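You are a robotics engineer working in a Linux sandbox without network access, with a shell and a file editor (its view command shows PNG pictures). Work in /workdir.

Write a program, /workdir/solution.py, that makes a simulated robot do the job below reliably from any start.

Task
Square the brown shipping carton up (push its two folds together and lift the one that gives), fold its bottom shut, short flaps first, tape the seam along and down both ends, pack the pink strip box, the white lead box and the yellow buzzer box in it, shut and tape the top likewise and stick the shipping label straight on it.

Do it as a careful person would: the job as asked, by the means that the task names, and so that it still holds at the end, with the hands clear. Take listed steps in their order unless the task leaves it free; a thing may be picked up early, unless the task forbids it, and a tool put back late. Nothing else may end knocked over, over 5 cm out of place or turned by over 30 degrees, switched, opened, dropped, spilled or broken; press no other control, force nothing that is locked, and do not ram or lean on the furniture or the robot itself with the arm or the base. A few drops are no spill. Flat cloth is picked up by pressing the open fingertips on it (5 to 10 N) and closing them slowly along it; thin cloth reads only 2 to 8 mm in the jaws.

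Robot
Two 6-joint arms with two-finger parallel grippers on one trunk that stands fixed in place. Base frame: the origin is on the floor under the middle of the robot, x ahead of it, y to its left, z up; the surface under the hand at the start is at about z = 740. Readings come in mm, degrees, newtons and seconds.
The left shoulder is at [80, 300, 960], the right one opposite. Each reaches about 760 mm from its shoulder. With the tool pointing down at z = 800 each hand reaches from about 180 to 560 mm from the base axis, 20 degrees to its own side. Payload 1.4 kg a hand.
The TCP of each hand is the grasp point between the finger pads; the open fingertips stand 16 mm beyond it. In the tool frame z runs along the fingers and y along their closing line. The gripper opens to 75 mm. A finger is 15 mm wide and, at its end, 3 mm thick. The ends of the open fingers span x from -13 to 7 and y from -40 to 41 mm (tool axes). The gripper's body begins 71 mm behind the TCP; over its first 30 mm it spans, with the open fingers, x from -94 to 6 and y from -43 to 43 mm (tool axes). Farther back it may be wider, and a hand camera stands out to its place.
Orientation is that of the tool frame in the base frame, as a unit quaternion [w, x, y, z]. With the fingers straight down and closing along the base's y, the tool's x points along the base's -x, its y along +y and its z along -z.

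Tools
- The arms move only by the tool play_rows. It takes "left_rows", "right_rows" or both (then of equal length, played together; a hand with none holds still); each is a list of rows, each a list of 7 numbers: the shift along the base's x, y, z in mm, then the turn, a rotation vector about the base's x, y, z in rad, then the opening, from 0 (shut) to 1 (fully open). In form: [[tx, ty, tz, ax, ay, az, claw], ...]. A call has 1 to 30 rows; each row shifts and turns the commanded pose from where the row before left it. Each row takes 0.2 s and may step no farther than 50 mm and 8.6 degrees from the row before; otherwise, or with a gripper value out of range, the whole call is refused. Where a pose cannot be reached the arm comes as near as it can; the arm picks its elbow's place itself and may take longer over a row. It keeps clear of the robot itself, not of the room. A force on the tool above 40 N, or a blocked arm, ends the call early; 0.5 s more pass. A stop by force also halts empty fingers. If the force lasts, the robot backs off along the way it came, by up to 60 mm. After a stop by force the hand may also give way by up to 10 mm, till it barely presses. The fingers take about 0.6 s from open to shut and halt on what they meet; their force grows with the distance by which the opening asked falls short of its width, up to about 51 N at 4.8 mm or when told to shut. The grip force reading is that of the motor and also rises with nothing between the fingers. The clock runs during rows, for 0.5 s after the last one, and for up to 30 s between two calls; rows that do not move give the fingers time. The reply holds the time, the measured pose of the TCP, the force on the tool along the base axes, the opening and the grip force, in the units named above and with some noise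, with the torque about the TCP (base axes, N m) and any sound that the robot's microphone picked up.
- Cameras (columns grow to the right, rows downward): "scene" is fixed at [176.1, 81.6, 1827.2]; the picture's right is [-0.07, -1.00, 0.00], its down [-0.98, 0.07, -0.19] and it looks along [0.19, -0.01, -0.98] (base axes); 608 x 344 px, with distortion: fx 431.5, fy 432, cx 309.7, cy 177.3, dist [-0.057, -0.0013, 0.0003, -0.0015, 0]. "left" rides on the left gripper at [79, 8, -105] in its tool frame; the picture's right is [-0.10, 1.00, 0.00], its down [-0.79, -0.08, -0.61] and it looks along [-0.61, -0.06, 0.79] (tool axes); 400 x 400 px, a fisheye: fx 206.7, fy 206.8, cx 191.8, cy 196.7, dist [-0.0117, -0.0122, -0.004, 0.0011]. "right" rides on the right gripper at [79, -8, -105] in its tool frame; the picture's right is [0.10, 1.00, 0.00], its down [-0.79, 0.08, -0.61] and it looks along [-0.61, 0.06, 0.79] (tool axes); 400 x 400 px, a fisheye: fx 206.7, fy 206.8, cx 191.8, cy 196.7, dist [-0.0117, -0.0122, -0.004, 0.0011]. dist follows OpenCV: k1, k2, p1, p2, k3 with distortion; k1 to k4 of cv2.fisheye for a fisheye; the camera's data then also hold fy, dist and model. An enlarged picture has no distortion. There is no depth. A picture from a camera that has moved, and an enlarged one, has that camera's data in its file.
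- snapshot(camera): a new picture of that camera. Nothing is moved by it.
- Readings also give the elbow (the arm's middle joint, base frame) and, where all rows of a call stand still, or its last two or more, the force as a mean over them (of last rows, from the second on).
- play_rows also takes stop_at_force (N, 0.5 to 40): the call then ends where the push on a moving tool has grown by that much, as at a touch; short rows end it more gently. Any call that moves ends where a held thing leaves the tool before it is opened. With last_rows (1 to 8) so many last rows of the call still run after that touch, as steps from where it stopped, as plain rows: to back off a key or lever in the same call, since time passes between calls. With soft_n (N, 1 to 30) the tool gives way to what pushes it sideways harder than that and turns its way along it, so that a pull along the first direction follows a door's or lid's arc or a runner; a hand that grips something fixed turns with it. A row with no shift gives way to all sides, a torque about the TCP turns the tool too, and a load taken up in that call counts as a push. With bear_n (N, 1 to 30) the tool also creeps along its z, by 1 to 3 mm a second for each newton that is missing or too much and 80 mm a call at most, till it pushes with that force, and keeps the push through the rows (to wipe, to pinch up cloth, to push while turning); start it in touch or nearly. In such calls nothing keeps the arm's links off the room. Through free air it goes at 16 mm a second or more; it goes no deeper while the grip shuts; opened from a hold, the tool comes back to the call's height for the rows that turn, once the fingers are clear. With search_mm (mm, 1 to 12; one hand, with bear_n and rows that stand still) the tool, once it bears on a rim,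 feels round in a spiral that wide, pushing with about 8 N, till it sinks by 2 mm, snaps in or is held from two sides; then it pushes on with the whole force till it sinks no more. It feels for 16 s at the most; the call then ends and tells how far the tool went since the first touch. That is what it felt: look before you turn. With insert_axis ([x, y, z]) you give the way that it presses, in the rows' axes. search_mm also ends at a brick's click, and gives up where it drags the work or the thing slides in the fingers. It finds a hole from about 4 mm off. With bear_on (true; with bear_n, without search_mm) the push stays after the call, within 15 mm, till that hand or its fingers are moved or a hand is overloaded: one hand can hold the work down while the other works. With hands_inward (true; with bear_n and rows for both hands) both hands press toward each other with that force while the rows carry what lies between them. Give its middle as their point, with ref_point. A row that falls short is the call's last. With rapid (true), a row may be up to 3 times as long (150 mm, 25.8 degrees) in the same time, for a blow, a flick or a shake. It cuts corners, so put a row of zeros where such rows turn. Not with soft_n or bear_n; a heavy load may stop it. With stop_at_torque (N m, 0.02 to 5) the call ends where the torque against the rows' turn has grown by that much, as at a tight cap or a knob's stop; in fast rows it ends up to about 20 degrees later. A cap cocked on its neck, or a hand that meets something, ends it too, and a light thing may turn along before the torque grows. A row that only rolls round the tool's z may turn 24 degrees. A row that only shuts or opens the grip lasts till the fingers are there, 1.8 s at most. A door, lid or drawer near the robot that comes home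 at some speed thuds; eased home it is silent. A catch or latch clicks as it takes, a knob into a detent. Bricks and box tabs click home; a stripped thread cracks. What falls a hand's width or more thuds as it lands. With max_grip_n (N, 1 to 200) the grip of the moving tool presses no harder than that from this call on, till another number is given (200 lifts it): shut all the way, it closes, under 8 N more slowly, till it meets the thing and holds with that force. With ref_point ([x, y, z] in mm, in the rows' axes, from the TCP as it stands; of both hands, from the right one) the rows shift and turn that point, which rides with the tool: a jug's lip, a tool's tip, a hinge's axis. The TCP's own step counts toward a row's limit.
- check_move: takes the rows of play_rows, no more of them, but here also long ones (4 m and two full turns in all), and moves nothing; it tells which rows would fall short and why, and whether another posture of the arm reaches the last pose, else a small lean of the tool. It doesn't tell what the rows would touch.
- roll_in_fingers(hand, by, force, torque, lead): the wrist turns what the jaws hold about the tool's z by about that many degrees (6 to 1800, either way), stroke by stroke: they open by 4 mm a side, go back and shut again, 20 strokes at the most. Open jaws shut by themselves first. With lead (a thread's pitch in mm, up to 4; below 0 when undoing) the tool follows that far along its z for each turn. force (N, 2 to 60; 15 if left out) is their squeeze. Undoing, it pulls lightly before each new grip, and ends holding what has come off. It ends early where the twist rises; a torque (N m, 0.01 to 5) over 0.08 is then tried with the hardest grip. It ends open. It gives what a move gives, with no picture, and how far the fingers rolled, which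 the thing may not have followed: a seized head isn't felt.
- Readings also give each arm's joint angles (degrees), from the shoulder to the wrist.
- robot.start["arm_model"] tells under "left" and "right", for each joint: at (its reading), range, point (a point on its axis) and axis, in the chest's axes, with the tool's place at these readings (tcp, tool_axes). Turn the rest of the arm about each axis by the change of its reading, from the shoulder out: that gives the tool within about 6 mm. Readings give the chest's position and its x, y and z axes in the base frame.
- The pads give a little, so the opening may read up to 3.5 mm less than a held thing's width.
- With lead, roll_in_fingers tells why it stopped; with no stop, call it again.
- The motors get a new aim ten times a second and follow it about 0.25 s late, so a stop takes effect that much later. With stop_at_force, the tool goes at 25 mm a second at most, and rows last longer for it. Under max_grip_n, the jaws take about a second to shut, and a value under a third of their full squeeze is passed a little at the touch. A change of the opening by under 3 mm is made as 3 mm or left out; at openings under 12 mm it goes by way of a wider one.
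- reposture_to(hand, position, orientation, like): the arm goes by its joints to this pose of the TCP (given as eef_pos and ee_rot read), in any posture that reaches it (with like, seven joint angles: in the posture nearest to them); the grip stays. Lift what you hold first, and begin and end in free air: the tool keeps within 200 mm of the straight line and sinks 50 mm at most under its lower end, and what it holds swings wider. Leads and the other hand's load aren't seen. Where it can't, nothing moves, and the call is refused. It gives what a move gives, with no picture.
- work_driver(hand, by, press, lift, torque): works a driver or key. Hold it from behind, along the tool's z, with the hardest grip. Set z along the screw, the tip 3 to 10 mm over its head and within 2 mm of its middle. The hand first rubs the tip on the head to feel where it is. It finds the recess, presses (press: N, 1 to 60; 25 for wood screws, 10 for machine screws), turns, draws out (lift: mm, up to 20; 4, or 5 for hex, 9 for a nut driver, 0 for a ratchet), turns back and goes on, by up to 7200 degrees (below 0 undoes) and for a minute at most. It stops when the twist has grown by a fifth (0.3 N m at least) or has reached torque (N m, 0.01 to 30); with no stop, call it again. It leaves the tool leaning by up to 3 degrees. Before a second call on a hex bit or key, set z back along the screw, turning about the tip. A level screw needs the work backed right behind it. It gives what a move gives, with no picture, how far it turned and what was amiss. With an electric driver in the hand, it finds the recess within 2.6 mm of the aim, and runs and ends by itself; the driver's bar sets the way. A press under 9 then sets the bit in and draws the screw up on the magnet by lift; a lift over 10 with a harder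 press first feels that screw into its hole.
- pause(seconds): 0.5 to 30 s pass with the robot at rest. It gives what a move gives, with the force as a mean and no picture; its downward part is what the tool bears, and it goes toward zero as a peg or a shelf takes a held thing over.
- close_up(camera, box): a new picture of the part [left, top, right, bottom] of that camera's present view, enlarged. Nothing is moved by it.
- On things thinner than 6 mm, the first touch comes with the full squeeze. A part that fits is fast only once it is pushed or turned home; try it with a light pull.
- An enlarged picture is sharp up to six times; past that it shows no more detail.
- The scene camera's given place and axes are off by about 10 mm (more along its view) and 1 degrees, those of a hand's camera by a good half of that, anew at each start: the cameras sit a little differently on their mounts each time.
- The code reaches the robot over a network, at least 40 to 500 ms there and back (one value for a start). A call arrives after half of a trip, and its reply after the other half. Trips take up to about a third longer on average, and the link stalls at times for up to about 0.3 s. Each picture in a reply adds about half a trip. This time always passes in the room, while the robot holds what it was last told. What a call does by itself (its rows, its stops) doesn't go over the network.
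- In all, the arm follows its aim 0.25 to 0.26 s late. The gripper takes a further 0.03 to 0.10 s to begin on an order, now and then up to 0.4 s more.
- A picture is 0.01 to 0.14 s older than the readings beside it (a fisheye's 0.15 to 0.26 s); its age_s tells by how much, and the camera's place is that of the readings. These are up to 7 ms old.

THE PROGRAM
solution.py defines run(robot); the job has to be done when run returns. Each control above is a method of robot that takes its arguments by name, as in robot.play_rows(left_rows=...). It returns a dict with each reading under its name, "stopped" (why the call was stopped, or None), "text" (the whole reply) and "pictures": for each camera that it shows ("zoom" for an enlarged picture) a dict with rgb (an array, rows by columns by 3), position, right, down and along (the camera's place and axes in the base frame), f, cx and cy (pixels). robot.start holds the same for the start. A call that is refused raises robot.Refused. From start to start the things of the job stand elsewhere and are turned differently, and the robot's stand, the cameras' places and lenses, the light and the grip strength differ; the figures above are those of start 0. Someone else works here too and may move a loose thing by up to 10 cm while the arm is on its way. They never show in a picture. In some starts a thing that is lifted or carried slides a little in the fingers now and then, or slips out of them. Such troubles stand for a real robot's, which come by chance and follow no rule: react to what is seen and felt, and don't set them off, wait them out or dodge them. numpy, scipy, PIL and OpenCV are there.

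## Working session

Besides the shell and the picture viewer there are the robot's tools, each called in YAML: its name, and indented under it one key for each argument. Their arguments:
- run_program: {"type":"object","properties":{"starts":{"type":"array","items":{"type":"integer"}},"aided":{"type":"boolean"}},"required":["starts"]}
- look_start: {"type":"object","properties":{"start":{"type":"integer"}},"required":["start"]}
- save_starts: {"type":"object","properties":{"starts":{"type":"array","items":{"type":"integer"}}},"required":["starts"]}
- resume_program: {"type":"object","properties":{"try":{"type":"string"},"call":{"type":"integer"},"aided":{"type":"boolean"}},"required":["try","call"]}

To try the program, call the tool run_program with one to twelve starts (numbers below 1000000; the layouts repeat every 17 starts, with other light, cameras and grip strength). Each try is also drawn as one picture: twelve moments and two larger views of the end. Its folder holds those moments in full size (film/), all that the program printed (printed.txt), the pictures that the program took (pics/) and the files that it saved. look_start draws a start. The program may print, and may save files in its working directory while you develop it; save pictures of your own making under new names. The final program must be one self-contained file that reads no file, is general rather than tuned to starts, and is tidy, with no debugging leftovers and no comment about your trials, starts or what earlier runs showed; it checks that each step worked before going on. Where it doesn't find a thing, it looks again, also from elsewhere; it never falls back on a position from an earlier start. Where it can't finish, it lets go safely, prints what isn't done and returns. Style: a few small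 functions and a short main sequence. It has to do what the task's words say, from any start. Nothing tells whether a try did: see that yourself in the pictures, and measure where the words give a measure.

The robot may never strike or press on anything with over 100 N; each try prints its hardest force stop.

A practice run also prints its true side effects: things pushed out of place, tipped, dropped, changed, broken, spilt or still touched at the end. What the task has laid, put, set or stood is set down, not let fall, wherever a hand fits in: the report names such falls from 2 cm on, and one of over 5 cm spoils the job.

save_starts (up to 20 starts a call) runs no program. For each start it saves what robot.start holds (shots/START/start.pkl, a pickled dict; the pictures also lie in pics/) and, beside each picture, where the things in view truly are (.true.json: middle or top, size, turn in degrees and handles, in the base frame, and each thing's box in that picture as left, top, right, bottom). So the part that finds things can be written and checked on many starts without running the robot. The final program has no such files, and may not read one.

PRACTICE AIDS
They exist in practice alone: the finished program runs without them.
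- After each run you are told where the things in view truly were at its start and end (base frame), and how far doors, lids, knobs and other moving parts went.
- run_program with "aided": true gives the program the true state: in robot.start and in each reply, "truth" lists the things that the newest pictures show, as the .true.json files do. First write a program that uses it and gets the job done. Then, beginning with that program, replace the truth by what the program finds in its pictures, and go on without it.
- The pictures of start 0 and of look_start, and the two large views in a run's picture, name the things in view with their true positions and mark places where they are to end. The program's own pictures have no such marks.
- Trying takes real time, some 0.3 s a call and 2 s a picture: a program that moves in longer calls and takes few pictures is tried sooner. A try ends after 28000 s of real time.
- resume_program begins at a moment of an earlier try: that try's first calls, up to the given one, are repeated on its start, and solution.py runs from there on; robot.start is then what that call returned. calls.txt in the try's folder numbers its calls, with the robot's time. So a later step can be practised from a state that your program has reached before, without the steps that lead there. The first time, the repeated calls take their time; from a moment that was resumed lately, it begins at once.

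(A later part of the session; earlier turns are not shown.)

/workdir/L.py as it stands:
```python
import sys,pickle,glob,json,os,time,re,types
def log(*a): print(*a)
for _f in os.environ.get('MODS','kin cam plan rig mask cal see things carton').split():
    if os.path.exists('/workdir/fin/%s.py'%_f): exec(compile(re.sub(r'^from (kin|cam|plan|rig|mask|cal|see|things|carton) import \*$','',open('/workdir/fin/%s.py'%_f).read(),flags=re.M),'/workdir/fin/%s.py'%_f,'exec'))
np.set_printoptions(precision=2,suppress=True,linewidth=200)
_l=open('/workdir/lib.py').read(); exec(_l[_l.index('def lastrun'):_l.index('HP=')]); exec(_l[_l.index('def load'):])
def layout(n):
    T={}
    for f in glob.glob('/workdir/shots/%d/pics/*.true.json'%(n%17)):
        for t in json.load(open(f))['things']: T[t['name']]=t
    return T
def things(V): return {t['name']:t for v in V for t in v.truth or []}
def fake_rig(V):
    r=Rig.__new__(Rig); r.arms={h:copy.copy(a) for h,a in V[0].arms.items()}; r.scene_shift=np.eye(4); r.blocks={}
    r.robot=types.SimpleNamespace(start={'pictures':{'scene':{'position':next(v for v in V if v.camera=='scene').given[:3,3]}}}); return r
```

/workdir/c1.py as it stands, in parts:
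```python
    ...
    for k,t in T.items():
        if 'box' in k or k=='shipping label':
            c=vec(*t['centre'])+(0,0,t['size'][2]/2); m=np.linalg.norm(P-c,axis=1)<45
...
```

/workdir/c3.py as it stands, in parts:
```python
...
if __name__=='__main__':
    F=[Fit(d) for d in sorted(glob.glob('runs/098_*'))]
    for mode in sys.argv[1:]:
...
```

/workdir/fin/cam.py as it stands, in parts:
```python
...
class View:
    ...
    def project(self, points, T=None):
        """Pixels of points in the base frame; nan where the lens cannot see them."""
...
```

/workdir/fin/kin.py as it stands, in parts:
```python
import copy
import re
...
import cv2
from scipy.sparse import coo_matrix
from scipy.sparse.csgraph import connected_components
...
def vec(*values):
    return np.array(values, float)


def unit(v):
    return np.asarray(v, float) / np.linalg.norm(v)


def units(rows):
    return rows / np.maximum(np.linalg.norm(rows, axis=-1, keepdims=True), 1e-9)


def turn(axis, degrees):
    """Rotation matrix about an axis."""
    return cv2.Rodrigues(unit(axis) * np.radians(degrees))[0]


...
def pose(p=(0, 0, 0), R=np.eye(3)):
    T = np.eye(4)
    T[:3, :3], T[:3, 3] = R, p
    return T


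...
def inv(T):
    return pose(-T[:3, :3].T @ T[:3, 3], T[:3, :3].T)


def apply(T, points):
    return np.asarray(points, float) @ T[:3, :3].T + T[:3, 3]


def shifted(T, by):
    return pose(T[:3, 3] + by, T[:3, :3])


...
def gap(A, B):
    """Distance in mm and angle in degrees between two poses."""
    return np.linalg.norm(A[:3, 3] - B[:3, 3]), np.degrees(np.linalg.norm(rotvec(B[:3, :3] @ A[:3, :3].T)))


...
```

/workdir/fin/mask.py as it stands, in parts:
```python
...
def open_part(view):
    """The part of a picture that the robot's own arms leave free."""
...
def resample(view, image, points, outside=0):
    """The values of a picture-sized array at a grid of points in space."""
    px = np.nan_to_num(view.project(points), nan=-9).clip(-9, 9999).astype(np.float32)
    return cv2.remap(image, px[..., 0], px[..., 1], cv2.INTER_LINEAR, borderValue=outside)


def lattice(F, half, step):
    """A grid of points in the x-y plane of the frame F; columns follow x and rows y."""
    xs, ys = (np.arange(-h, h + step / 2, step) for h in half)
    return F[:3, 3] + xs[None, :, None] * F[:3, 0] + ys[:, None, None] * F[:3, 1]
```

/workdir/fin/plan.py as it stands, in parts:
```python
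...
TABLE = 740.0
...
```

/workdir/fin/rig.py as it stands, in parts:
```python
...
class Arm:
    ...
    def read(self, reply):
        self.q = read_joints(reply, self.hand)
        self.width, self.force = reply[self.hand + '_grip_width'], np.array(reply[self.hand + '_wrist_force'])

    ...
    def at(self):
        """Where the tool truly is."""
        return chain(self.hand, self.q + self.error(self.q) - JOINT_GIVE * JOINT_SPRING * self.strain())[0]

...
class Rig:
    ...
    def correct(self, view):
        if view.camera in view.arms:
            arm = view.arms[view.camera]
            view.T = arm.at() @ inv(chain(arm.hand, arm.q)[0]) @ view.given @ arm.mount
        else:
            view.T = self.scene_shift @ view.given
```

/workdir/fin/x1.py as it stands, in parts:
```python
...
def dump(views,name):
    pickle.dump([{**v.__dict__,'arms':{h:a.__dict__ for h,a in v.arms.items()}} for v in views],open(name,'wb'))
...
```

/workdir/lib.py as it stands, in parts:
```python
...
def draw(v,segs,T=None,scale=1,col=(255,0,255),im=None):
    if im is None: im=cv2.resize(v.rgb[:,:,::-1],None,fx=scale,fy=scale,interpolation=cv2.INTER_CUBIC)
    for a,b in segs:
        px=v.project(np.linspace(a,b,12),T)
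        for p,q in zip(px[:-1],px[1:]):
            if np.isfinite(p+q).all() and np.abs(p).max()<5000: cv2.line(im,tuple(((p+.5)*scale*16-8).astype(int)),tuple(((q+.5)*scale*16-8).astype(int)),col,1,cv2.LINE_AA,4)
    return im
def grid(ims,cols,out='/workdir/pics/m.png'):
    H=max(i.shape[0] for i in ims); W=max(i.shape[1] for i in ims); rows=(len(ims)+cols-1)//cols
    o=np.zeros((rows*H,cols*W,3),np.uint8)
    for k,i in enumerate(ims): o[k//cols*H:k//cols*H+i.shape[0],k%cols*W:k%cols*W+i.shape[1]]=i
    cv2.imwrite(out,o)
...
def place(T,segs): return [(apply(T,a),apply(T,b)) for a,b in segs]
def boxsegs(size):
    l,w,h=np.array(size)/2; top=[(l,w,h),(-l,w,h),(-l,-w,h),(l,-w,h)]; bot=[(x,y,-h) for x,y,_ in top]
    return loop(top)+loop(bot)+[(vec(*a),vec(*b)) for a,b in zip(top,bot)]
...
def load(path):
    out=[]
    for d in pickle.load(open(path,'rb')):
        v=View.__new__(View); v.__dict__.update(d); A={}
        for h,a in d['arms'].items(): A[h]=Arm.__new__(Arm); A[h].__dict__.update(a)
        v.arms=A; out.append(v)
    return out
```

```bash
cd /workdir; cat >> L.py <<'E'
def calviews(d):
    V=load(d+'/cal.pkl'); Ts,P,errs,sh=pickle.load(open(d+'/fit.pkl','rb'))
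    for v,T in zip(V,Ts):
        v.T=T
        for h,a in v.arms.items(): a.offset,a.mount=errs[h]
    return V,P
E
python3 - <<'E'
from L import *
ims=[]
for d in sorted(glob.glob('runs/098_*'))[:8]:
    V,P=calviews(d); F=pose((480,-70,776),turn(Z,-90)); g=lattice(F,(620,330),2.)
    acc=0;W=0
    for v in V:
        if v.camera=='scene': continue
        t=v.T[:3,3]-g; w=resample(v,open_part(v),g)*(t[...,2].clip(0)/(t**2).sum(2)*207)**4
        acc=acc+resample(v,v.rgb,g)*w[...,None]; W=W+w
    im=(acc/(W[...,None]+1e-12)).astype(np.uint8)[::-1,:,::-1].copy()
    for k,t in things(V).items():
        if 'box' in k or k=='shipping label':
            c=apply(inv(F),apply(pose(t['centre'],turn(Z,t['yaw'])),CUBE[[0,2,6,4]]*t['size']/2)); cv2.polylines(im,[np.c_[(c[:,0]+620)/2,(330-c[:,1])/2].round().astype(np.int32)],True,(255,0,255),1)
    cv2.putText(im,d[-7:],(3,14),0,.5,(0,255,255)); ims.append(im)
grid(ims,3)
E
```

```text
(no output)
```

View /workdir/pics/m.png

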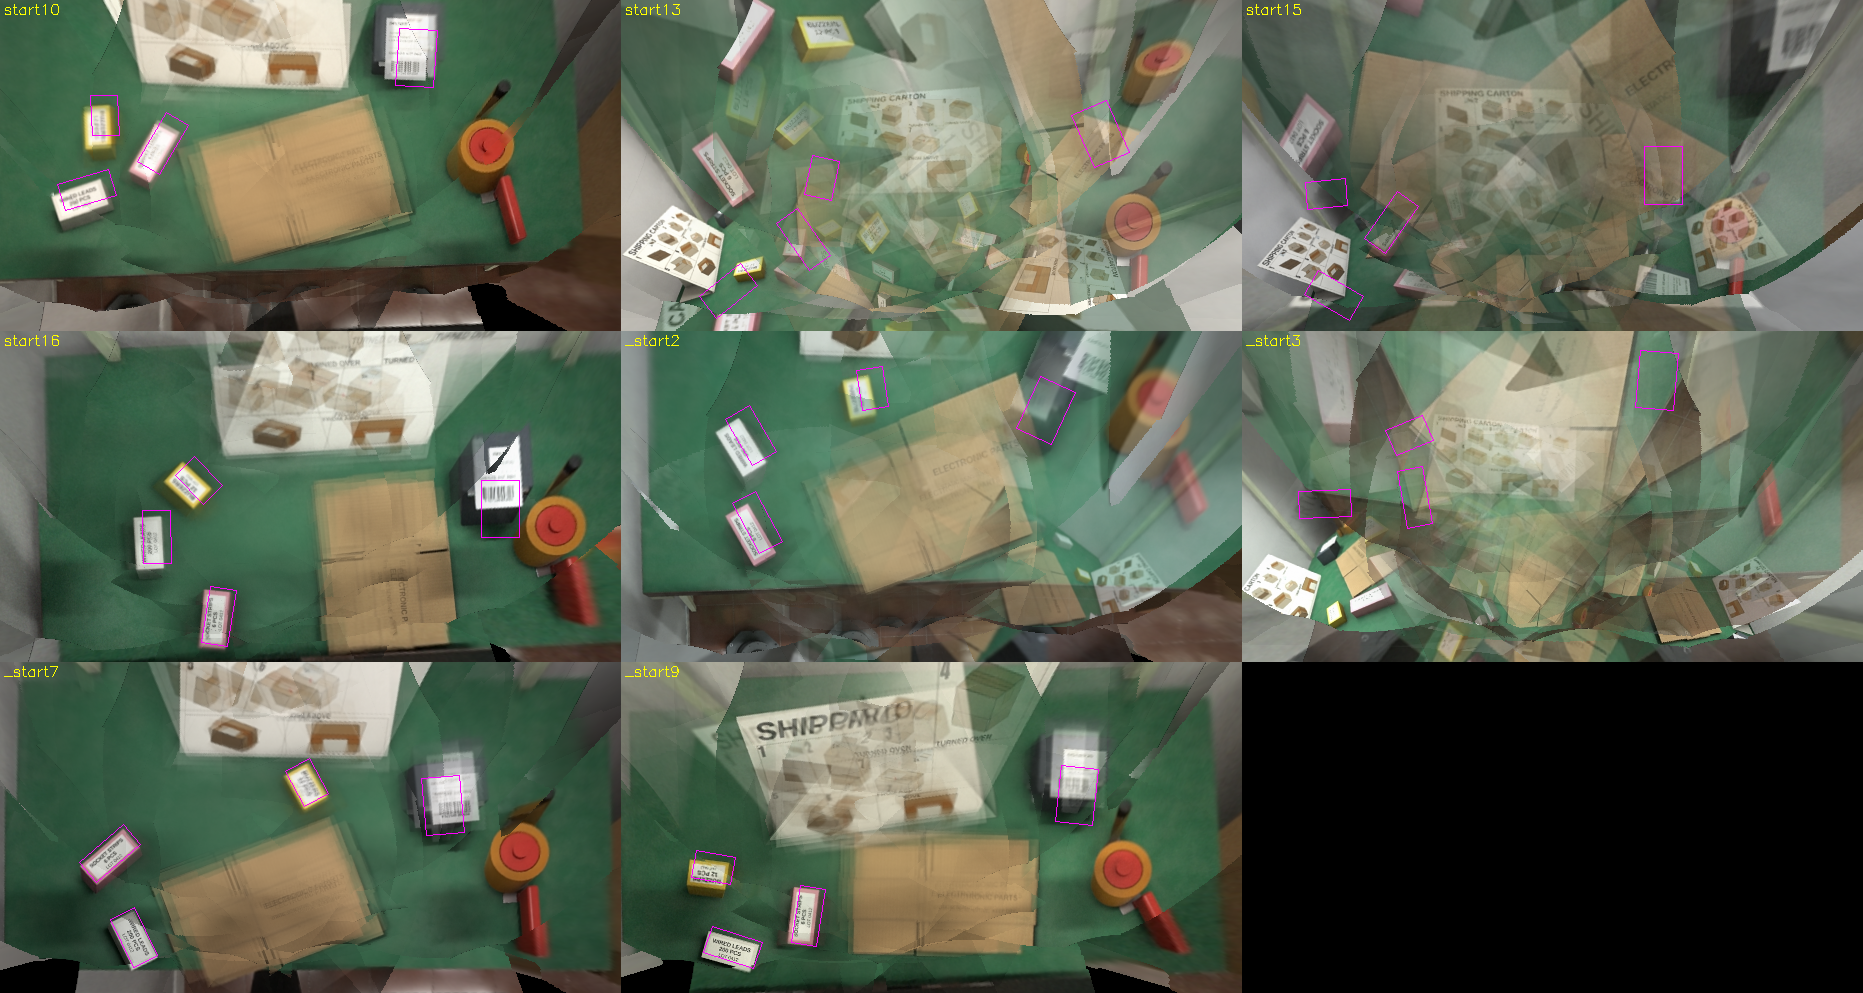

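```bash
cd /workdir; python3 - <<'E'
t=open('L.py').read()
t=t[:t.index('def calviews')]+'''def calviews(d):
    V=load(d+'/cal.pkl'); Ts,P,errs,sh=pickle.load(open(d+'/fit.pkl','rb')); rig=fake_rig(V); rig.scene_shift=sh
    for v in V:
        for h,a in v.arms.items(): a.offset,a.mount=errs[h]
        rig.correct(v)
    G=pose(R=turn(Z,(errs['left'][0][0]+errs['right'][0][0])/2))
    return V,P,G
CAL=sorted(glob.glob('/workdir/runs/098_*'))+['/workdir/runs/097_start%d'%n for n in (1,5,8)]
'''
open('L.py','w').write(t)
E
cat > k1.py <<'E'
from L import *
import collections
for d in CAL:
    V,P,G=calviews(d); T=things(V); S={}
    fr=lambda k:G@pose(T[k]['centre'],turn(Z,T[k]['yaw']))
    t=T['brown shipping carton inside']; R=turn(Z,t['yaw']); C=G@pose(vec(*t['top'][:2],752)+44.5*R[:,1],R)
    S['card']=apply(C,[(u,v,0) for u in range(-80,240,40) for v in (-90,-70,70,90)])
    for k,n in (('pink strip box','pink'),('yellow buzzer box','yel'),('white lead box','white')):
        l,w,h=np.array(T[k]['size'])/2; S[n]=apply(fr(k),[(a*l,b*w,-4) for a in (-.5,0,.5) for b in (-1,1)])
    S['red']=apply(fr('red tape gun'),[(x,-17,10) for x in range(-130,-50,15)]); S['tape']=apply(fr('red tape gun'),[(36+47*np.cos(a),8+47*np.sin(a),22) for a in range(6)])
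    S['label']=apply(fr('shipping label'),[(0,0,0),(10,10,0),(-20,5,0),(25,20,0)])
    S['green']=np.array([(x,y,740) for x in range(350,700,50) for y in range(-500,480,70)])
    for cam in ('left','right','scene'):
        o=''
        for n,pts in S.items():
            cs=[]
            for v in V:
                if v.camera!=cam: continue
                m=resample(v,open_part(v),pts[None])[0]>0; c=resample(v,v.rgb,pts[None])[0].astype(float)+1
                if n in('pink','yel','white'): m&=((pts-pts.mean(0))*(v.T[:3,3]-pts)).sum(1)>20*np.linalg.norm(v.T[:3,3]-pts,axis=1)*.3
                if n=='green': m&=c[:,1]>1.15*c[:,0]
                cs+=list(c[m])
            c=np.array(cs).reshape(-1,3); 
            o+=' %s %4.0f %4.0f %3.0f|'%(n[:2],*(np.median(np.c_[100*np.log(c[:,0]/c[:,1]),100*np.log(c[:,2]/c[:,1]),c[:,1]],0) if len(c) else (0,0,0)))
        print(d[-2:],cam[0],o)
E
python3 k1.py
```

```text
10 l  ca   22  -37 161| pi   41   -1  81| ye   22 -102 100| wh   -1  -14  97| re   74  -23  77| ta   51  -65  89| la    3   -4 159| gr  -48  -35 112|
10 r  ca   19  -36 160| pi   37   -1  83| ye   18 -104 109| wh   -4  -13 108| re   63  -24  69| ta   41  -63  94| la   -0   -3 172| gr  -51  -34 114|
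10 s  ca   19  -37 128| pi   45    3  63| ye  -27  -40  75| wh    0    0   0| re  117  -24  40| ta   42  -76  88| la   -0   -4 227| gr  -47  -31  90|
13 l  ca   19  -34 180| pi   27   -4  92| ye   11 -103 104| wh  -24  -23 127| re   99  -21  46| ta   45  -69  94| la    0    0 255| gr  -50  -32 131|
13 r  ca   19  -35 158| pi   29   -4  87| ye   18 -105 114| wh   -8  -16  78| re   96  -14  68| ta   40  -80 134| la    0    0 255| gr  -51  -33 120|
13 s  ca   17  -37 137| pi   30   -0 100| ye  -41  -38  60| wh    0    0   0| re   74  -11  80| ta   33  -86  94| la   -1   -3 248| gr  -49  -33 106|
15 l  ca   19  -30 120| pi   35    7  64| ye   16 -108  58| wh   -2   -6  96| re  126  -21  22| ta   42  -71  64| la   -1    1 229| gr  -55  -27  88|
15 r  ca   18  -34 124| pi   35    4  76| ye   11  -76  89| wh   -4   -8  78| re   69   -6  73| ta   39  -77  84| la   -1   -3 235| gr  -55  -31  92|
15 s  ca   18  -30 107| pi    0    0   0| ye    0    0   0| wh    0    0   0| re   97   -9  37| ta   43  -92  78| la   -2    1 206| gr  -53  -26  78|
16 l  ca   16  -34 148| pi   29   -3  48| ye   10 -123  51| wh   -5  -12 116| re  122  -27  26| ta   37  -51  86| la   -2   -0 238| gr  -55  -32 102|
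16 r  ca   17  -34 149| pi   33    1  70| ye    9  -98  91| wh   -4  -11 128| re    0    0   0| ta   39  -86 110| la   -0    0 255| gr  -56  -32 105|
16 s  ca   18  -36 151| pi   35   -1  69| ye    0    0   0| wh   -3  -13 127| re   59   -8 104| ta   35  -59 118| la   -0    0 255| gr  -55  -33 110|
t2 l  ca   13  -30 172| pi   13   -3 102| ye    3  -90  84| wh  -10  -11 112| re   63  -12  87| ta   41  -47  96| la   -3   -1 235| gr  -58  -31 127|
t2 r  ca   12  -26 174| pi   30    6  99| ye    7  -78 128| wh   -9   -6 146| re   67  -11  93| ta   28  -48 121| la   -4    0 255| gr  -58  -26 131|
t2 s  ca   17  -32 153| pi   -1  -13  74| ye  -18  -37  69| wh  -22  -15 107| re   99  -15  64| ta   38  -57  93| la    0   -2 236| gr  -50  -28 113|
t3 l  ca   14  -31 202| pi   18   -4 104| ye   12  -90  88| wh  -12  -13 108| re   68  -15  90| ta   37  -68 130| la   -0    0 256| gr  -55  -32 145|
t3 r  ca   16  -32 182| pi   32   -2  91| ye   14 -100  86| wh   -9  -12 136| re   87  -15  87| ta   36  -78 147| la    0    0 255| gr  -55  -33 132|
t3 s  ca   22  -38 149| pi    0    0   0| ye   14  -77 174| wh    4   -7 223| re  107  -20  60| ta   44  -77 114| la    5   -3 240| gr  -43  -33 109|
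t7 l  ca   18  -33 126| pi   37    4  64| ye   14 -108  72| wh   -2  -10  96| re   90  -16  50| ta   43  -67  88| la   -1   -1 233| gr  -54  -30  94|
t7 r  ca   21  -33 146| pi   39    4  80| ye   18 -102  83| wh    1  -11 118| re   71   -6  87| ta   44  -89 110| la    1    0 244| gr  -51  -31 109|
t7 s  ca   20  -34 132| pi   42    4  68| ye   -2  -64 152| wh   -0  -12 107| re    0    0   0| ta    0   -1  88| la    0   -1 256| gr  -50  -29 101|
t9 l  ca   19  -40 128| pi   36   -5  47| ye    8  -97  46| wh   -3  -16 101| re   98  -23  40| ta   54  -79  81| la    0   -6 231| gr  -54  -37  85|
t9 r  ca   19  -39 154| pi   38   -6  64| ye  -37  -53 105| wh    0  -15 135| re  110  -20  62| ta   32  -43  97| la    0   -0 255| gr  -51  -36 111|
t9 s  ca   19  -38 136| pi   38   -4  57| ye   -7  -78  82| wh   -2  -15  89| re    0    0   0| ta   41  -79 110| la   -1   -4 254| gr  -52  -36  92|
t1 l  ca   18  -39 149| pi   36   -1  60| ye   14 -115  66| wh   -4  -14  75| re   78  -22  72| ta   38  -68  90| la   -4   -0 230| gr  -53  -37 110|
t1 r  ca   26  -43 167| pi   41   -7  66| ye   19 -114  84| wh    4  -21 118| re   93  -24  77| ta   44  -83 124| la    0   -0 256| gr  -45  -42 128|
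t1 s  ca   29  -43 166| pi   32  -12  78| ye   24 -105  84| wh    7  -17  92| re  108  -26  70| ta   50  -81 122| la    0    0 256| gr  -34  -37 131|
t5 l  ca   21  -36 137| pi   34   -6  48| ye   18 -109 100| wh    1  -13  96| re   81  -15  65| ta   37  -52  92| la    0   -1 219| gr  -50  -34  96|
t5 r  ca   21  -37 143| pi   42   -3  79| ye   20 -107  99| wh   -1  -14  98| re  105  -16  60| ta   46  -61  92| la    0   -1 252| gr  -51  -34 102|
t5 s  ca   22  -38 136| pi   35    1 151| ye   20 -126 102| wh    5  -10 166| re   37   -9  68| ta   42  -74 102| la    2   -3 244| gr  -44  -33  96|
t8 l  ca   20  -35 172| pi   30   -1  88| ye   14  -96 112| wh    0  -11 157| re   74  -13  99| ta   35  -57 101| la    0   -1 240| gr  -49  -33 119|
t8 r  ca   25  -40 150| pi   45   -4  74| ye   -5  -69  90| wh  -13  -26 100| re  115  -21  53| ta   47  -81 107| la    1   -5 252| gr  -46  -38 104|
t8 s  ca   22  -36 152| pi   18   -3  69| ye  -44  -36  75| wh  -42  -31  86| re   84  -14  70| ta   38  -45 122| la    1   -2 250| gr  -50  -34 103|
```

```bash
cd /workdir; python3 - <<'E'
from L import *
ims=[]
for d in CAL[:5]:
    V,P,G=calviews(d); T=things(V)
    for k,half,z in (('red tape gun',(170,85),10),('shipping label',(110,110),0)):
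        F=G@pose(T[k]['centre'],turn(Z,T[k]['yaw']+(90 if 'label' in k else 0)))@pose((0,0,z))
        def q(v):
            t=v.T[:3,3]-F[:3,3]; return resample(v,open_part(v),lattice(F,(half[0]*.8,half[1]*.5),10)).mean()**3*t[2]/(t@t)*v.f[0]
        for v in sorted(V,key=q)[::-1][:2 if 'label' in k else 1]:
            im=resample(v,v.rgb,lattice(F,half,.7))[::-1,:,::-1].copy(); cv2.circle(im,(im.shape[1]//2,im.shape[0]//2),2,(255,0,255),-1); ims.append(cv2.copyMakeBorder(im,0,315-im.shape[0],0,0,0))
rows=[np.hstack(ims[i:i+3]) for i in range(0,len(ims),3)]; cv2.imwrite('pics/m.png',np.vstack(rows[:4]))
E
```

```text
(no output)
```

View /workdir/pics/m.png

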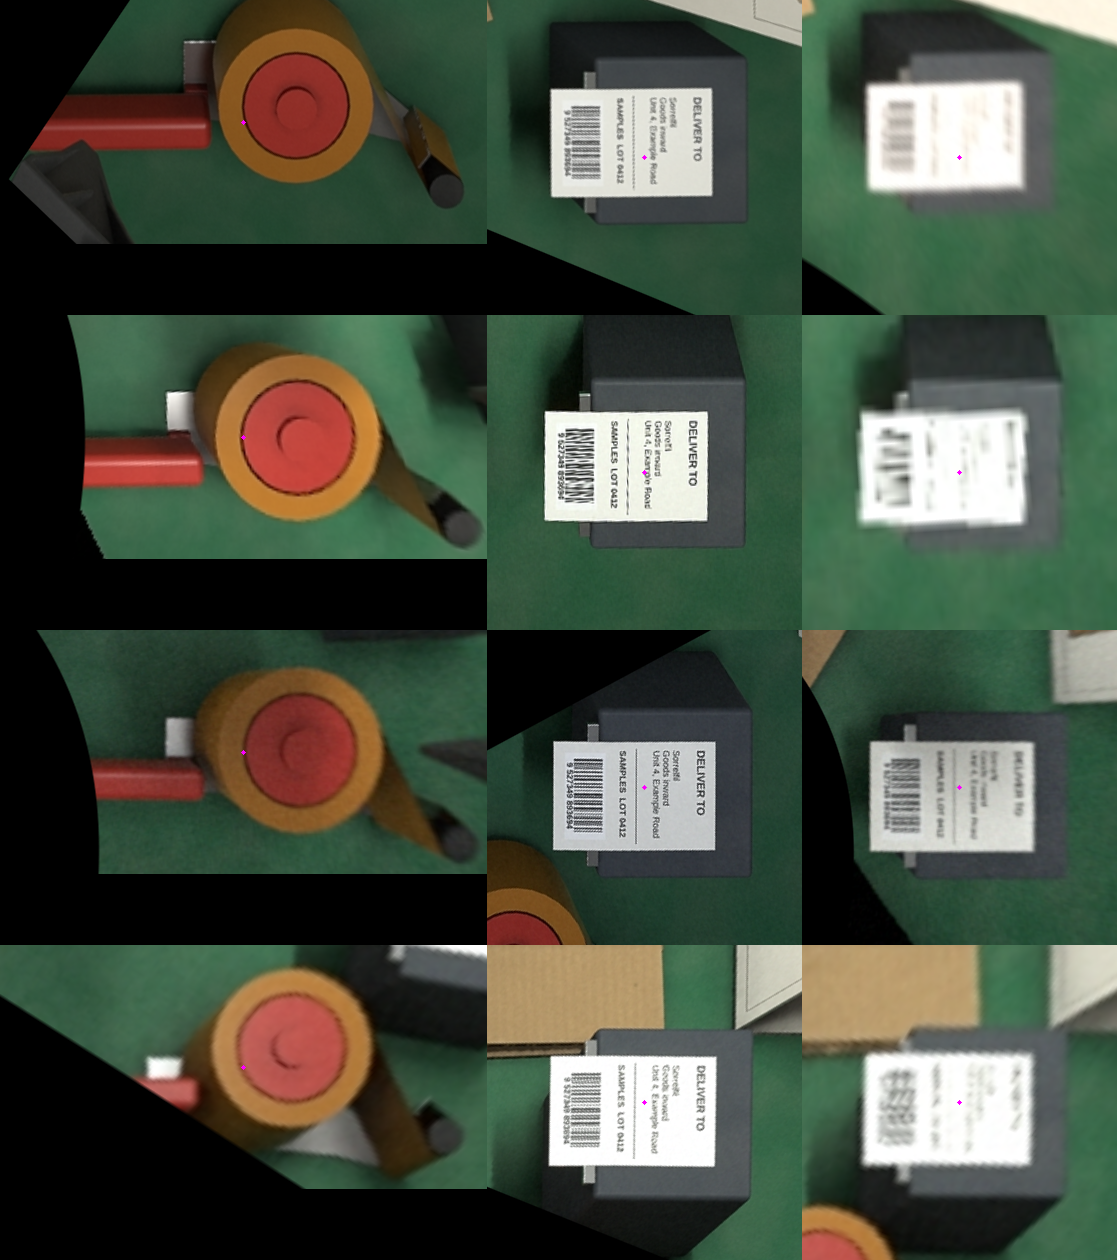

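```bash
cd /workdir; cat > fin/see.py <<'E'
from mask import *

HUES = {'green': (-52, -33), 'card': (19, -35), 'grey': (-2, -8), 'pink': (36, -2), 'yellow': (14, -105), 'red': (90, -17), 'tape': (42, -75)}
CUBE_RIM = np.array([p for p in itertools.product((-1, -0.33, 0.33, 1), repeat=3) if (np.abs(p) == 1).sum() > 1])


def colours(view):
    """For each known colour, how likely each pixel shows it; the table's green sets the white balance."""
    if not hasattr(view, 'colours'):
        logs = 100 * np.log(cv2.GaussianBlur(view.rgb.astype(np.float32), (0, 0), 0.6) + 2)
        hue = logs[..., ::2] - logs[..., 1:2]
        green = hue[np.linalg.norm(hue - HUES['green'], axis=2) < 25]
        if len(green) > 2000:
            hue -= (np.median(green, 0) - HUES['green']).clip(-12, 12)
        like = np.array([np.exp(-((hue - np.float32(h)) ** 2).sum(2).clip(0, 9000) / 250) for h in HUES.values()])
        view.colours, view.free = dict(zip(HUES, like / like.sum(0))), open_part(view).astype(np.float32)
        view.colours['white'] = view.colours['grey'] * ((logs[..., 1] - (np.median(logs[..., 1][view.free > 0]) + 15)) / 20).clip(0, 1)
    return view.colours


def evidence(view, weights):
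    """A picture that speaks for (above 0) or against a thing, from weights of colours."""
    return sum(w * colours(view)[name] for name, w in weights.items()) * view.free


def scale_at(view, points):
    """Pixels to a millimetre at these places."""
    return view.f[0] / np.linalg.norm(points - view.T[:3, 3], axis=-1)


def trust(view, points):
    return 0.25 if view.camera == 'scene' else np.minimum(1.0, scale_at(view, points) / 0.8) ** 3


def overhead(views, weights, grid):
    """The mean evidence of the views on a level grid; 0 where none of them sees it."""
    total, share = 0, 0.01
    for view in views:
        weight = trust(view, grid) * units(view.T[:3, 3] - grid)[..., 2].clip(0) ** 2
        total = total + weight * resample(view, evidence(view, weights), grid)
        share = share + weight * resample(view, view.free, grid)
    return (total / share).astype(np.float32)


def best_place(grid, layers, yaws):
    """The pose on a grid where patterns (functions of the thing's x and y) fit their pictures best, and the score."""
    step, best = np.linalg.norm(grid[0, 1] - grid[0, 0]), (-np.inf, None)
    for yaw in yaws:
        score = 0
        for picture, pattern, reach in layers:
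            spots = lattice(np.eye(4), [step * np.ceil(reach / step)] * 2, step) @ turn(Z, yaw)
            score = score + cv2.filter2D(picture, -1, pattern(spots[..., 0], spots[..., 1]).astype(np.float32), borderType=cv2.BORDER_CONSTANT)
        peak = np.unravel_index(score.argmax(), score.shape)
        best = max(best, (score[peak], pose(grid[peak], turn(Z, yaw))), key=lambda b: b[0])
    return best[1], best[0]


def oblong(size, rim=0.0, at=(0, 0)):
    """Pattern that takes the mean within an oblong, less the mean of a rim round it."""
    def pattern(x, y):
        out = np.maximum(np.abs(x - at[0]) - size[0] / 2, np.abs(y - at[1]) - size[1] / 2)
        inside, around = out < 0, (out >= 0) & (out < rim)
        return inside / inside.sum() - around / max(1, around.sum())
    return pattern


def block(size, at=(0, 0, 0)):
    """Points along the edges of a block."""
    return CUBE_RIM * size / 2 + at


def silhouette(view, parts):
    """The window of the picture that holds these convex parts, and their mask in it."""
    px = view.project(parts)
    seen = np.isfinite(px).all(-1)
    if seen.sum() < 3:
        return np.s_[:0, :0], np.zeros((0, 0), np.uint8)
    size = view.rgb.shape[1::-1]
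    low, high = px[seen].min(0).clip(0, size).astype(int), (px[seen].max(0) + 2).clip(0, size).astype(int)
    mask = np.zeros((high - low)[::-1], np.uint8)
    for part, ok in zip(px, seen) if mask.size else ():
        if ok.sum() > 2:
            cv2.fillConvexPoly(mask, cv2.convexHull(((part[ok] - low).clip(-2000, 2000) * 16).astype(np.int32)), 1, shift=4)
    return np.s_[low[1]:high[1], low[0]:high[0]], mask


def outline_score(views, weights, near):
    """A function that tells how much evidence (in square mm) the silhouette of convex parts covers."""
    proofs = [(view, evidence(view, weights) * np.float32(trust(view, near) / scale_at(view, near) ** 2)) for view in views]

    def score(parts):
        shapes = [silhouette(view, parts) for view, _ in proofs]
        return sum(float((proof[window] * mask).sum()) for (_, proof), (window, mask) in zip(proofs, shapes))
    return score


def climb(score, steps, rounds=2):
    """The changes, from zero, at which a score is greatest."""
    x = np.zeros(len(steps))
    for k in range(rounds):
        simplex = np.vstack([x, x + np.eye(len(x)) * (-0.4) ** k])
        x = minimize(lambda x: -score(x * steps), x, method='Nelder-Mead', options={'initial_simplex': simplex, 'xatol': 0.03, 'fatol': np.inf, 'maxfev': 60 * len(x)}).x
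    return x * steps


def slid(T, x):
    """A pose shifted by x[0], x[1] and turned by x[2] on the table."""
    return pose(T[:3, 3] + (x[0], x[1], 0), turn(Z, x[2]) @ T[:3, :3])


def best_views(views, point, count=6):
    def worth(view):
        colours(view)
        return trust(view, point) * resample(view, view.free, lattice(pose(point), (50, 50), 25)).mean() ** 2 * unit(view.T[:3, 3] - point)[2]
    return [view for view in sorted(views, key=worth, reverse=True)[:count] if worth(view) > 0]


def fit_outline(views, T, parts, weights):
    """Slide a thing of convex parts on the table till its silhouette fits the pictures."""
    score = outline_score(best_views(views, T[:3, 3]), weights, T[:3, 3])
    return slid(T, climb(lambda x: score(apply(slid(T, x), parts)), vec(10, 10, 6)))
E
cat > fin/things.py <<'E'
from see import *

BOXES = {'pink': vec(115, 52, 36), 'white': vec(105, 55, 38), 'yellow': vec(80, 54, 34)}
LABEL, LABEL_HEIGHT = vec(114, 76, 0), 75
FLAT = vec(374, 255, 10)
SOLID = {'grey': 1, 'pink': 1, 'yellow': 1, 'tape': 1, 'green': -1, 'card': -0.6}
CARD = {'card': 1, 'tape': 0.6, 'green': -1, 'grey': -0.5, 'pink': -0.2, 'yellow': -0.5, 'red': -0.5}
GUN_PAINT = {'red': 1, 'tape': 1, 'pink': 0.5, 'green': -1, 'grey': -0.6, 'card': -0.3}
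PAPER = {'white': 2, 'grey': -1, 'green': -1, 'card': -1}
ROLL_RIM = np.array([(36 + 54.5 * np.cos(a), 8 + 54.5 * np.sin(a), z) for a in np.arange(16) * np.pi / 8 for z in (-24, 24)])
GUN_PARTS = np.array([ROLL_RIM, block(vec(128, 30, 22), (-89, -17, -5))])


def area(height, near=None, reach=170, step=4.0):
    """A level grid over the whole table or round a pose."""
    if near is None:
        return lattice(pose((490, -70, TABLE + height)), (400, 720), step)
    return lattice(pose((*near[:2, 3], TABLE + height)), (reach, reach), step)


def find_table(views):
    """Pose of the corner of the table that is nearest on the left."""
    grid = lattice(pose((450, 0, TABLE)), (450, 950), 5)
    green = cv2.morphologyEx((overhead(views, {'green': 1}, grid) > 0.5).astype(np.uint8), cv2.MORPH_OPEN, np.ones((7, 7)))
    spots = grid[green > 0]
    yaw = min(np.arange(-6, 6.1, 0.5), key=lambda a: -np.percentile((spots @ turn(Z, a))[:, 0], 0.3) + np.percentile((spots @ turn(Z, a))[:, 1], 99.7))
    along = spots @ turn(Z, yaw)
    return pose(turn(Z, yaw) @ (np.percentile(along[:, 0], 0.3), np.percentile(along[:, 1], 99.7), TABLE), turn(Z, yaw))


def find_leaflet(marks):
    """The block behind the leaflet's printed face."""
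    spots = marks[(marks[:, 2] > TABLE + 90) & (marks[:, 2] < TABLE + 290) & (marks[:, 0] > 480)]
    for most in (60, 25, 10, 5):
        plane = np.linalg.lstsq(np.c_[spots[:, 1:] - (0, TABLE), np.ones(len(spots))], spots[:, 0], rcond=None)[0]
        spots = spots[np.abs(np.c_[spots[:, 1:] - (0, TABLE), np.ones(len(spots))] @ plane - spots[:, 0]) < most]
    y = np.percentile(spots[:, 1], (1, 99)).mean()
    foot = pose((plane[2] + plane[0] * y, y, TABLE), turn(Z, -np.degrees(np.arctan(plane[0]))) @ turn(Y, np.degrees(np.arctan(plane[1]))))
    return foot @ pose((100, 0, 130)), vec(100, 225, 175)


def find_box(views, name, near=None):
    size, grid = BOXES[name], area(BOXES[name][2], near)
    hues = {hue: 2.5 if hue == name else -2.5 for hue in ('pink', 'yellow')}
    layers = [(overhead(views, SOLID, grid), oblong(size, 16), 85), (overhead(views, hues, grid), oblong(size + 12), 75)]
    T, score = best_place(grid, layers, range(0, 180, 12))
    log('   ', name, 'score %.2f' % score)  #D
    if score > 0.8:
        return fit_outline(views, shifted(T, -size[2] / 2 * Z), [block(size)], SOLID)


def find_flat(views, near=None):
    """The flat carton's middle, with x from its short panel to its printed one."""
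    grid = area(FLAT[2], near, 330)
    T, score = best_place(grid, [(overhead(views, CARD, grid), oblong(FLAT, 20), 250)], range(0, 180, 6))
    log('    flat score %.2f' % score)  #D
    if score > 0.8:
        T = fit_outline(views, shifted(T, -FLAT[2] / 2 * Z), [block(FLAT)], CARD)
        ink = 0
        for view in best_views(views, T[:3, 3]):
            strip = lattice(shifted(T, 7 * Z), (150, 28), 1.5)
            grey = resample(view, view.rgb[..., 1], strip)
            dark = cv2.morphologyEx(grey, cv2.MORPH_BLACKHAT, np.ones((9, 9))) * resample(view, colours(view)['card'] * view.free, strip)
            ink += dark[:, -60:].mean() - dark[:, :60].mean()
        log('    ink %.1f' % ink)  #D
        return slid(T, (0, 0, 180 * (ink < 0)))


def find_gun(views, near=None):
    grid = area(45, near, 260)
    layers = [(overhead(views, GUN_PAINT, grid), oblong((96, 96), 18, (36, 8)), 130), (overhead(views, {'red': 1}, grid), oblong((120, 28), 0, (-90, -17)), 160)]
    T, score = best_place(grid, layers, range(0, 360, 8))
    log('    gun score %.2f' % score)  #D
    if score > 1.0:
        return fit_outline(views, shifted(T, -16 * Z), GUN_PARTS, GUN_PAINT)


def find_label(views, near=None):
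    """The label's middle, with x from its free end into the feeder."""
    grid = area(LABEL_HEIGHT, near)
    feeder = overhead(views, {'grey': 1, 'white': -1}, grid)
    layers = [(overhead(views, PAPER, grid), oblong(LABEL, 14), 85), (feeder, lambda x, y: oblong((118, 118), 0, (25, 0))(x, y) * 2, 110)]
    T, score = best_place(grid, layers, range(0, 360, 8))
    log('    label score %.2f' % score)  #D
    if score > 1.0:
        return fit_outline(views, T, [block(LABEL)], PAPER)
E
sed -i 's/^import copy$/import copy\nimport itertools/; s/^from scipy.sparse import coo_matrix$/from scipy.optimize import minimize\nfrom scipy.sparse import coo_matrix/' fin/kin.py
cat > k2.py <<'E'
from L import *
def yaw_of(T): return np.degrees(np.arctan2(T[1,0],T[0,0]))
def true_things(T):
    o={}
    for k,t in T.items():
        if 'box' in k: o[k.split()[0]]=pose(t['centre'],turn(Z,t['yaw']))
    t=T['brown shipping carton inside']; R=turn(Z,t['yaw']); o['flat']=pose(vec(*t['top'][:2],745)+44.5*R[:,1]+75*R[:,0],R)
    t=T['red tape gun']; o['gun']=pose(t['centre'],turn(Z,t['yaw'])); t=T['shipping label']; o['label']=pose(t['centre'],turn(Z,t['yaw']+90)); return o
if __name__=='__main__':
  for d in CAL if len(sys.argv)<2 else [CAL[int(k)] for k in sys.argv[1:]]:
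    V,P,G=calviews(d); T=true_things(things(V)); t0=time.time(); out=[]; log=lambda *a:out.append(a[-1].split()[-1])
    F={n:find_box(V,n) for n in BOXES}; F.update(flat=find_flat(V),gun=find_gun(V),label=find_label(V)); tb=find_table(V); lf=find_leaflet(P)
    ks=[k for k in F if F[k] is not None and gap(F[k],T[k])[0]<60]; A=np.array([F[k][:3,3] for k in ks]); B=np.array([T[k][:3,3] for k in ks]); a,b=A.mean(0),B.mean(0)
    ang=np.degrees(np.arctan2(np.cross(B-b,A-a)[:,2].sum(),((A-a)*(B-b))[:,:2].sum())); R=turn(Z,ang); G2=pose(a-R@b,R)
    print(d[-7:],'%.0fs'%(time.time()-t0),out,'table',tb[:2,3].round(),round(yaw_of(tb),1),'leaf',apply(lf[0],(-100,0,-130)).round(),'G',G2[:3,3].round(1),round(ang,1),round(yaw_of(G),1))
    print('     ',' '.join('%s %s %.1f'%(k[:3],None if F[k] is None else (F[k][:2,3]-(G2@T[k])[:2,3]).round(1),0 if F[k] is None else (yaw_of(F[k])-yaw_of(G2@T[k])+p/2)%p-p/2) for k in F for p in [180 if k in BOXES else 360]))
    pickle.dump((F,G2),open(d+'/things.pkl','wb'))
E
time python3 k2.py
```

```text
    pink score 1.75
    white score 1.23
    yellow score 1.69
    flat score 1.72
    ink -34.0
    gun score 2.05
    label score 2.52
start10 7s [] table [235. 613.] 3.5 leaf [656.  74. 740.] G [-7.6  1.   0. ] 2.3 1.7
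      pin [-0.2 -1.7] -1.3 whi [ 1.5 -3.3] -0.3 yel [ -68.7 -771.4] 47.7 fla [ 0.6 -1. ] -0.8 gun [1.2 3.5] 2.5 lab [-3.1  2.6] -0.4
    pink score 1.87
    white score 1.55
    yellow score 1.74
    flat score 1.59
    ink -29.3
    gun score 2.05
    label score 2.53
start13 6s [] table [125. 513.] 0.5 leaf [572. -10. 740.] G [-9.7 -2.5  0. ] 0.7 0.6
      pin [0.2 2.8] 0.3 whi [0.1 1.8] -1.4 yel [-0.9 -0.3] -0.3 fla [ 0.4 -0. ] -2.9 gun [ 2.8 -3.3] 3.1 lab [-2.5 -1. ] -0.2
    pink score 2.23
    white score 1.36
    yellow score 1.98
    flat score 1.72
    ink -3.2
    gun score 1.99
    label score 2.62
start15 6s [] table [112. 597.] 2.0 leaf [587.  17. 740.] G [-4.7 -6.1  0. ] 0.9 1.3
      pin [ 1.7 -0.5] -0.6 whi [0.7 1.2] -0.4 yel [ 0.7 -0.2] -1.2 fla [-5.7 -3.9] 0.2 gun [2.3 1.9] 2.9 lab [0.3 1.5] 0.4
    pink score 1.97
    white score 1.26
    yellow score 1.72
    flat score 1.55
    ink -2.5
    gun score 1.34
    label score 2.44
start16 6s [] table [107. 466.] 3.0 leaf [574. -58. 740.] G [ 0.  -4.5  0. ] 2.9 3.0
      pin [1.  1.6] 0.3 whi [-0.5  1.5] -0.5 yel [-0.5  0.2] 0.2 fla [ 1.1 -2.2] 4.4 gun [ 1.9 -1.3] 4.2 lab [-3.1  0.2] -0.9
    pink score 2.03
    white score 1.31
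    yellow score 1.44
    flat score 1.46
    ink -25.9
    gun score 2.04
    label score 2.29
_start2 7s [] table [276. 514.] 4.0 leaf [780. -12. 740.] G [-13.6  -2.8   0. ] 2.4 2.4
      pin [ 0.3 -0.7] -0.3 whi [ 1.1 -1. ] -0.5 yel [ -32.5 -561.5] 40.3 fla [-0.6 -2.7] 0.6 gun [0.2 2.8] 1.8 lab [-1.1  1.6] 0.0
    pink score 1.68
    white score 1.27
    yellow score 1.58
    flat score 1.62
    ink -45.8
    gun score 2.00
    label score 2.59
_start3 6s [] table [315. 595.] 0.0 leaf [771.  74. 740.] G [-7.   3.9  0. ] -1.8 -1.9
      pin [-0.   0.3] -1.0 whi [ 0.8 -1.4] -0.1 yel [-0.8 -1.4] 1.4 fla [0.7 0.6] 0.6 gun [0.4 0.7] 2.2 lab [-1.1  1.3] 0.5
    pink score 2.12
    white score 1.30
    yellow score 1.59
    flat score 1.61
    ink -31.4
    gun score 1.84
    label score 2.55
_start7 6s [] table [140. 551.] 3.0 leaf [633.  -5. 740.] G [-3.7 -4.4  0. ] 0.6 0.3
      pin [-0.1 -0.3] 0.3 whi [0.8 2.6] -0.5 yel [-168.3 -407.9] 18.0 fla [ 0.5 -5.2] 3.6 gun [1.9 0.6] 4.2 lab [-3.1  2.3] 0.1
    pink score 2.00
    white score 1.44
    yellow score 1.93
    flat score 1.67
    ink -13.6
    gun score 1.83
    label score 2.30
_start9 6s [] table [ 79. 541.] 6.0 leaf [478.  53. 740.] G [ 4.7 -1.5  0. ] 2.5 2.5
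      pin [ 1.4 -0.6] -0.5 whi [ 0.9 -1.7] -1.7 yel [ 1. -4.] -1.1 fla [-2.6 -4.5] -0.5 gun [2.8 6.7] 2.9 lab [-3.5  4.1] -1.5
    pink score 1.88
    white score 1.35
    yellow score 1.68
    flat score 1.54
    ink -34.8
    gun score 1.90
    label score 2.40
_start1 6s [] table [268. 601.] 1.0 leaf [744. -22. 740.] G [-1.   0.2  0. ] -0.3 -0.6
      pin [-0.6  0.1] -0.4 whi [ 2.1 -2.2] -0.7 yel [-0.1 -1.2] -1.6 fla [-1.2 -2.1] 0.4 gun [1.3 3.7] 1.0 lab [-1.5  1.7] 0.2
    pink score 1.91
    white score 1.34
    yellow score 1.58
    flat score 1.68
    ink -3.8
    gun score 1.89
    label score 2.51
_start5 6s [] table [225. 450.] 0.0 leaf [ 623. -122.  740.] G [-9.5 -1.3  0. ] -0.8 -0.9
      pin [ 2.2 -1.2] 0.3 whi [ 0.6 -2.2] -0.4 yel [ 0.4 -0.7] -1.9 fla [-3.6 -3.3] 3.4 gun [0.8 3.4] 2.2 lab [-0.5  3.9] -0.3
    pink score 1.73
    white score 1.33
    yellow score 1.50
    flat score 1.47
    ink -32.0
    gun score 1.55
    label score 2.53
_start8 5s [] table [278. 506.] -1.0 leaf [635. -72. 740.] G [-13.6   5.2   0. ] -1.8 -1.6
      pin [0.  3.5] -1.9 whi [2.  1.5] -0.2 yel [-0.5 -1.4] 1.8 fla [-3.8 -5.3] -0.0 gun [3.4 0.9] 1.1 lab [-1.2  0.8] -0.3
real	1m8.187s
user	1m7.651s
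sys	0m0.305s
```

```bash
cd /workdir; python3 c3.py gbf; cat > k3.py <<'E'
from L import *
ims=[]
for k in (1,3,6):
    d=CAL[k]; V,P,G=calviews(d); F,G2=pickle.load(open(d+'/things.pkl','rb')); T=F['flat']
    for v in best_views(V,T[:3,3]):
        e=evidence(v,CARD); im=(v.rgb[:,:,::-1]*.6+(e[...,None]*50+50)).clip(0,255).astype(np.uint8); ims.append(cv2.resize(draw(v,place(T,boxsegs(FLAT)),im=im),(320,320)))
grid(ims,6)
E
python3 k3.py
```

```text
gbf [0.57 0.51 0.54 0.57 0.51 0.58 0.52 0.57]
    off mean [ 1.21  0.02  0.17 -0.09 -0.13 -0.03] sd [1.47 0.56 0.45 2.55 1.22 2.14]
    mount mean [ 1.8   1.47 -0.06 -0.07  0.11 -0.02] sd [3.59 4.01 6.15 0.44 0.37 0.33]
    give mean [ 0.   -0.02 -0.04  0.07 -0.2  -0.  ] sd [0.   0.03 0.08 0.16 0.32 0.03]
    backl mean [ 0.    0.    0.    0.11  0.05 -0.07] sd [0.   0.02 0.01 0.08 0.1  0.08]
    fric mean [-0.07 -0.05  0.02  0.01 -0.05 -0.06] sd [0.04 0.06 0.08 0.1  0.05 0.04]
    common slew [ 1.5   0.64  1.29  2.81  2.41 -1.82  0.24  2.6 ]
```

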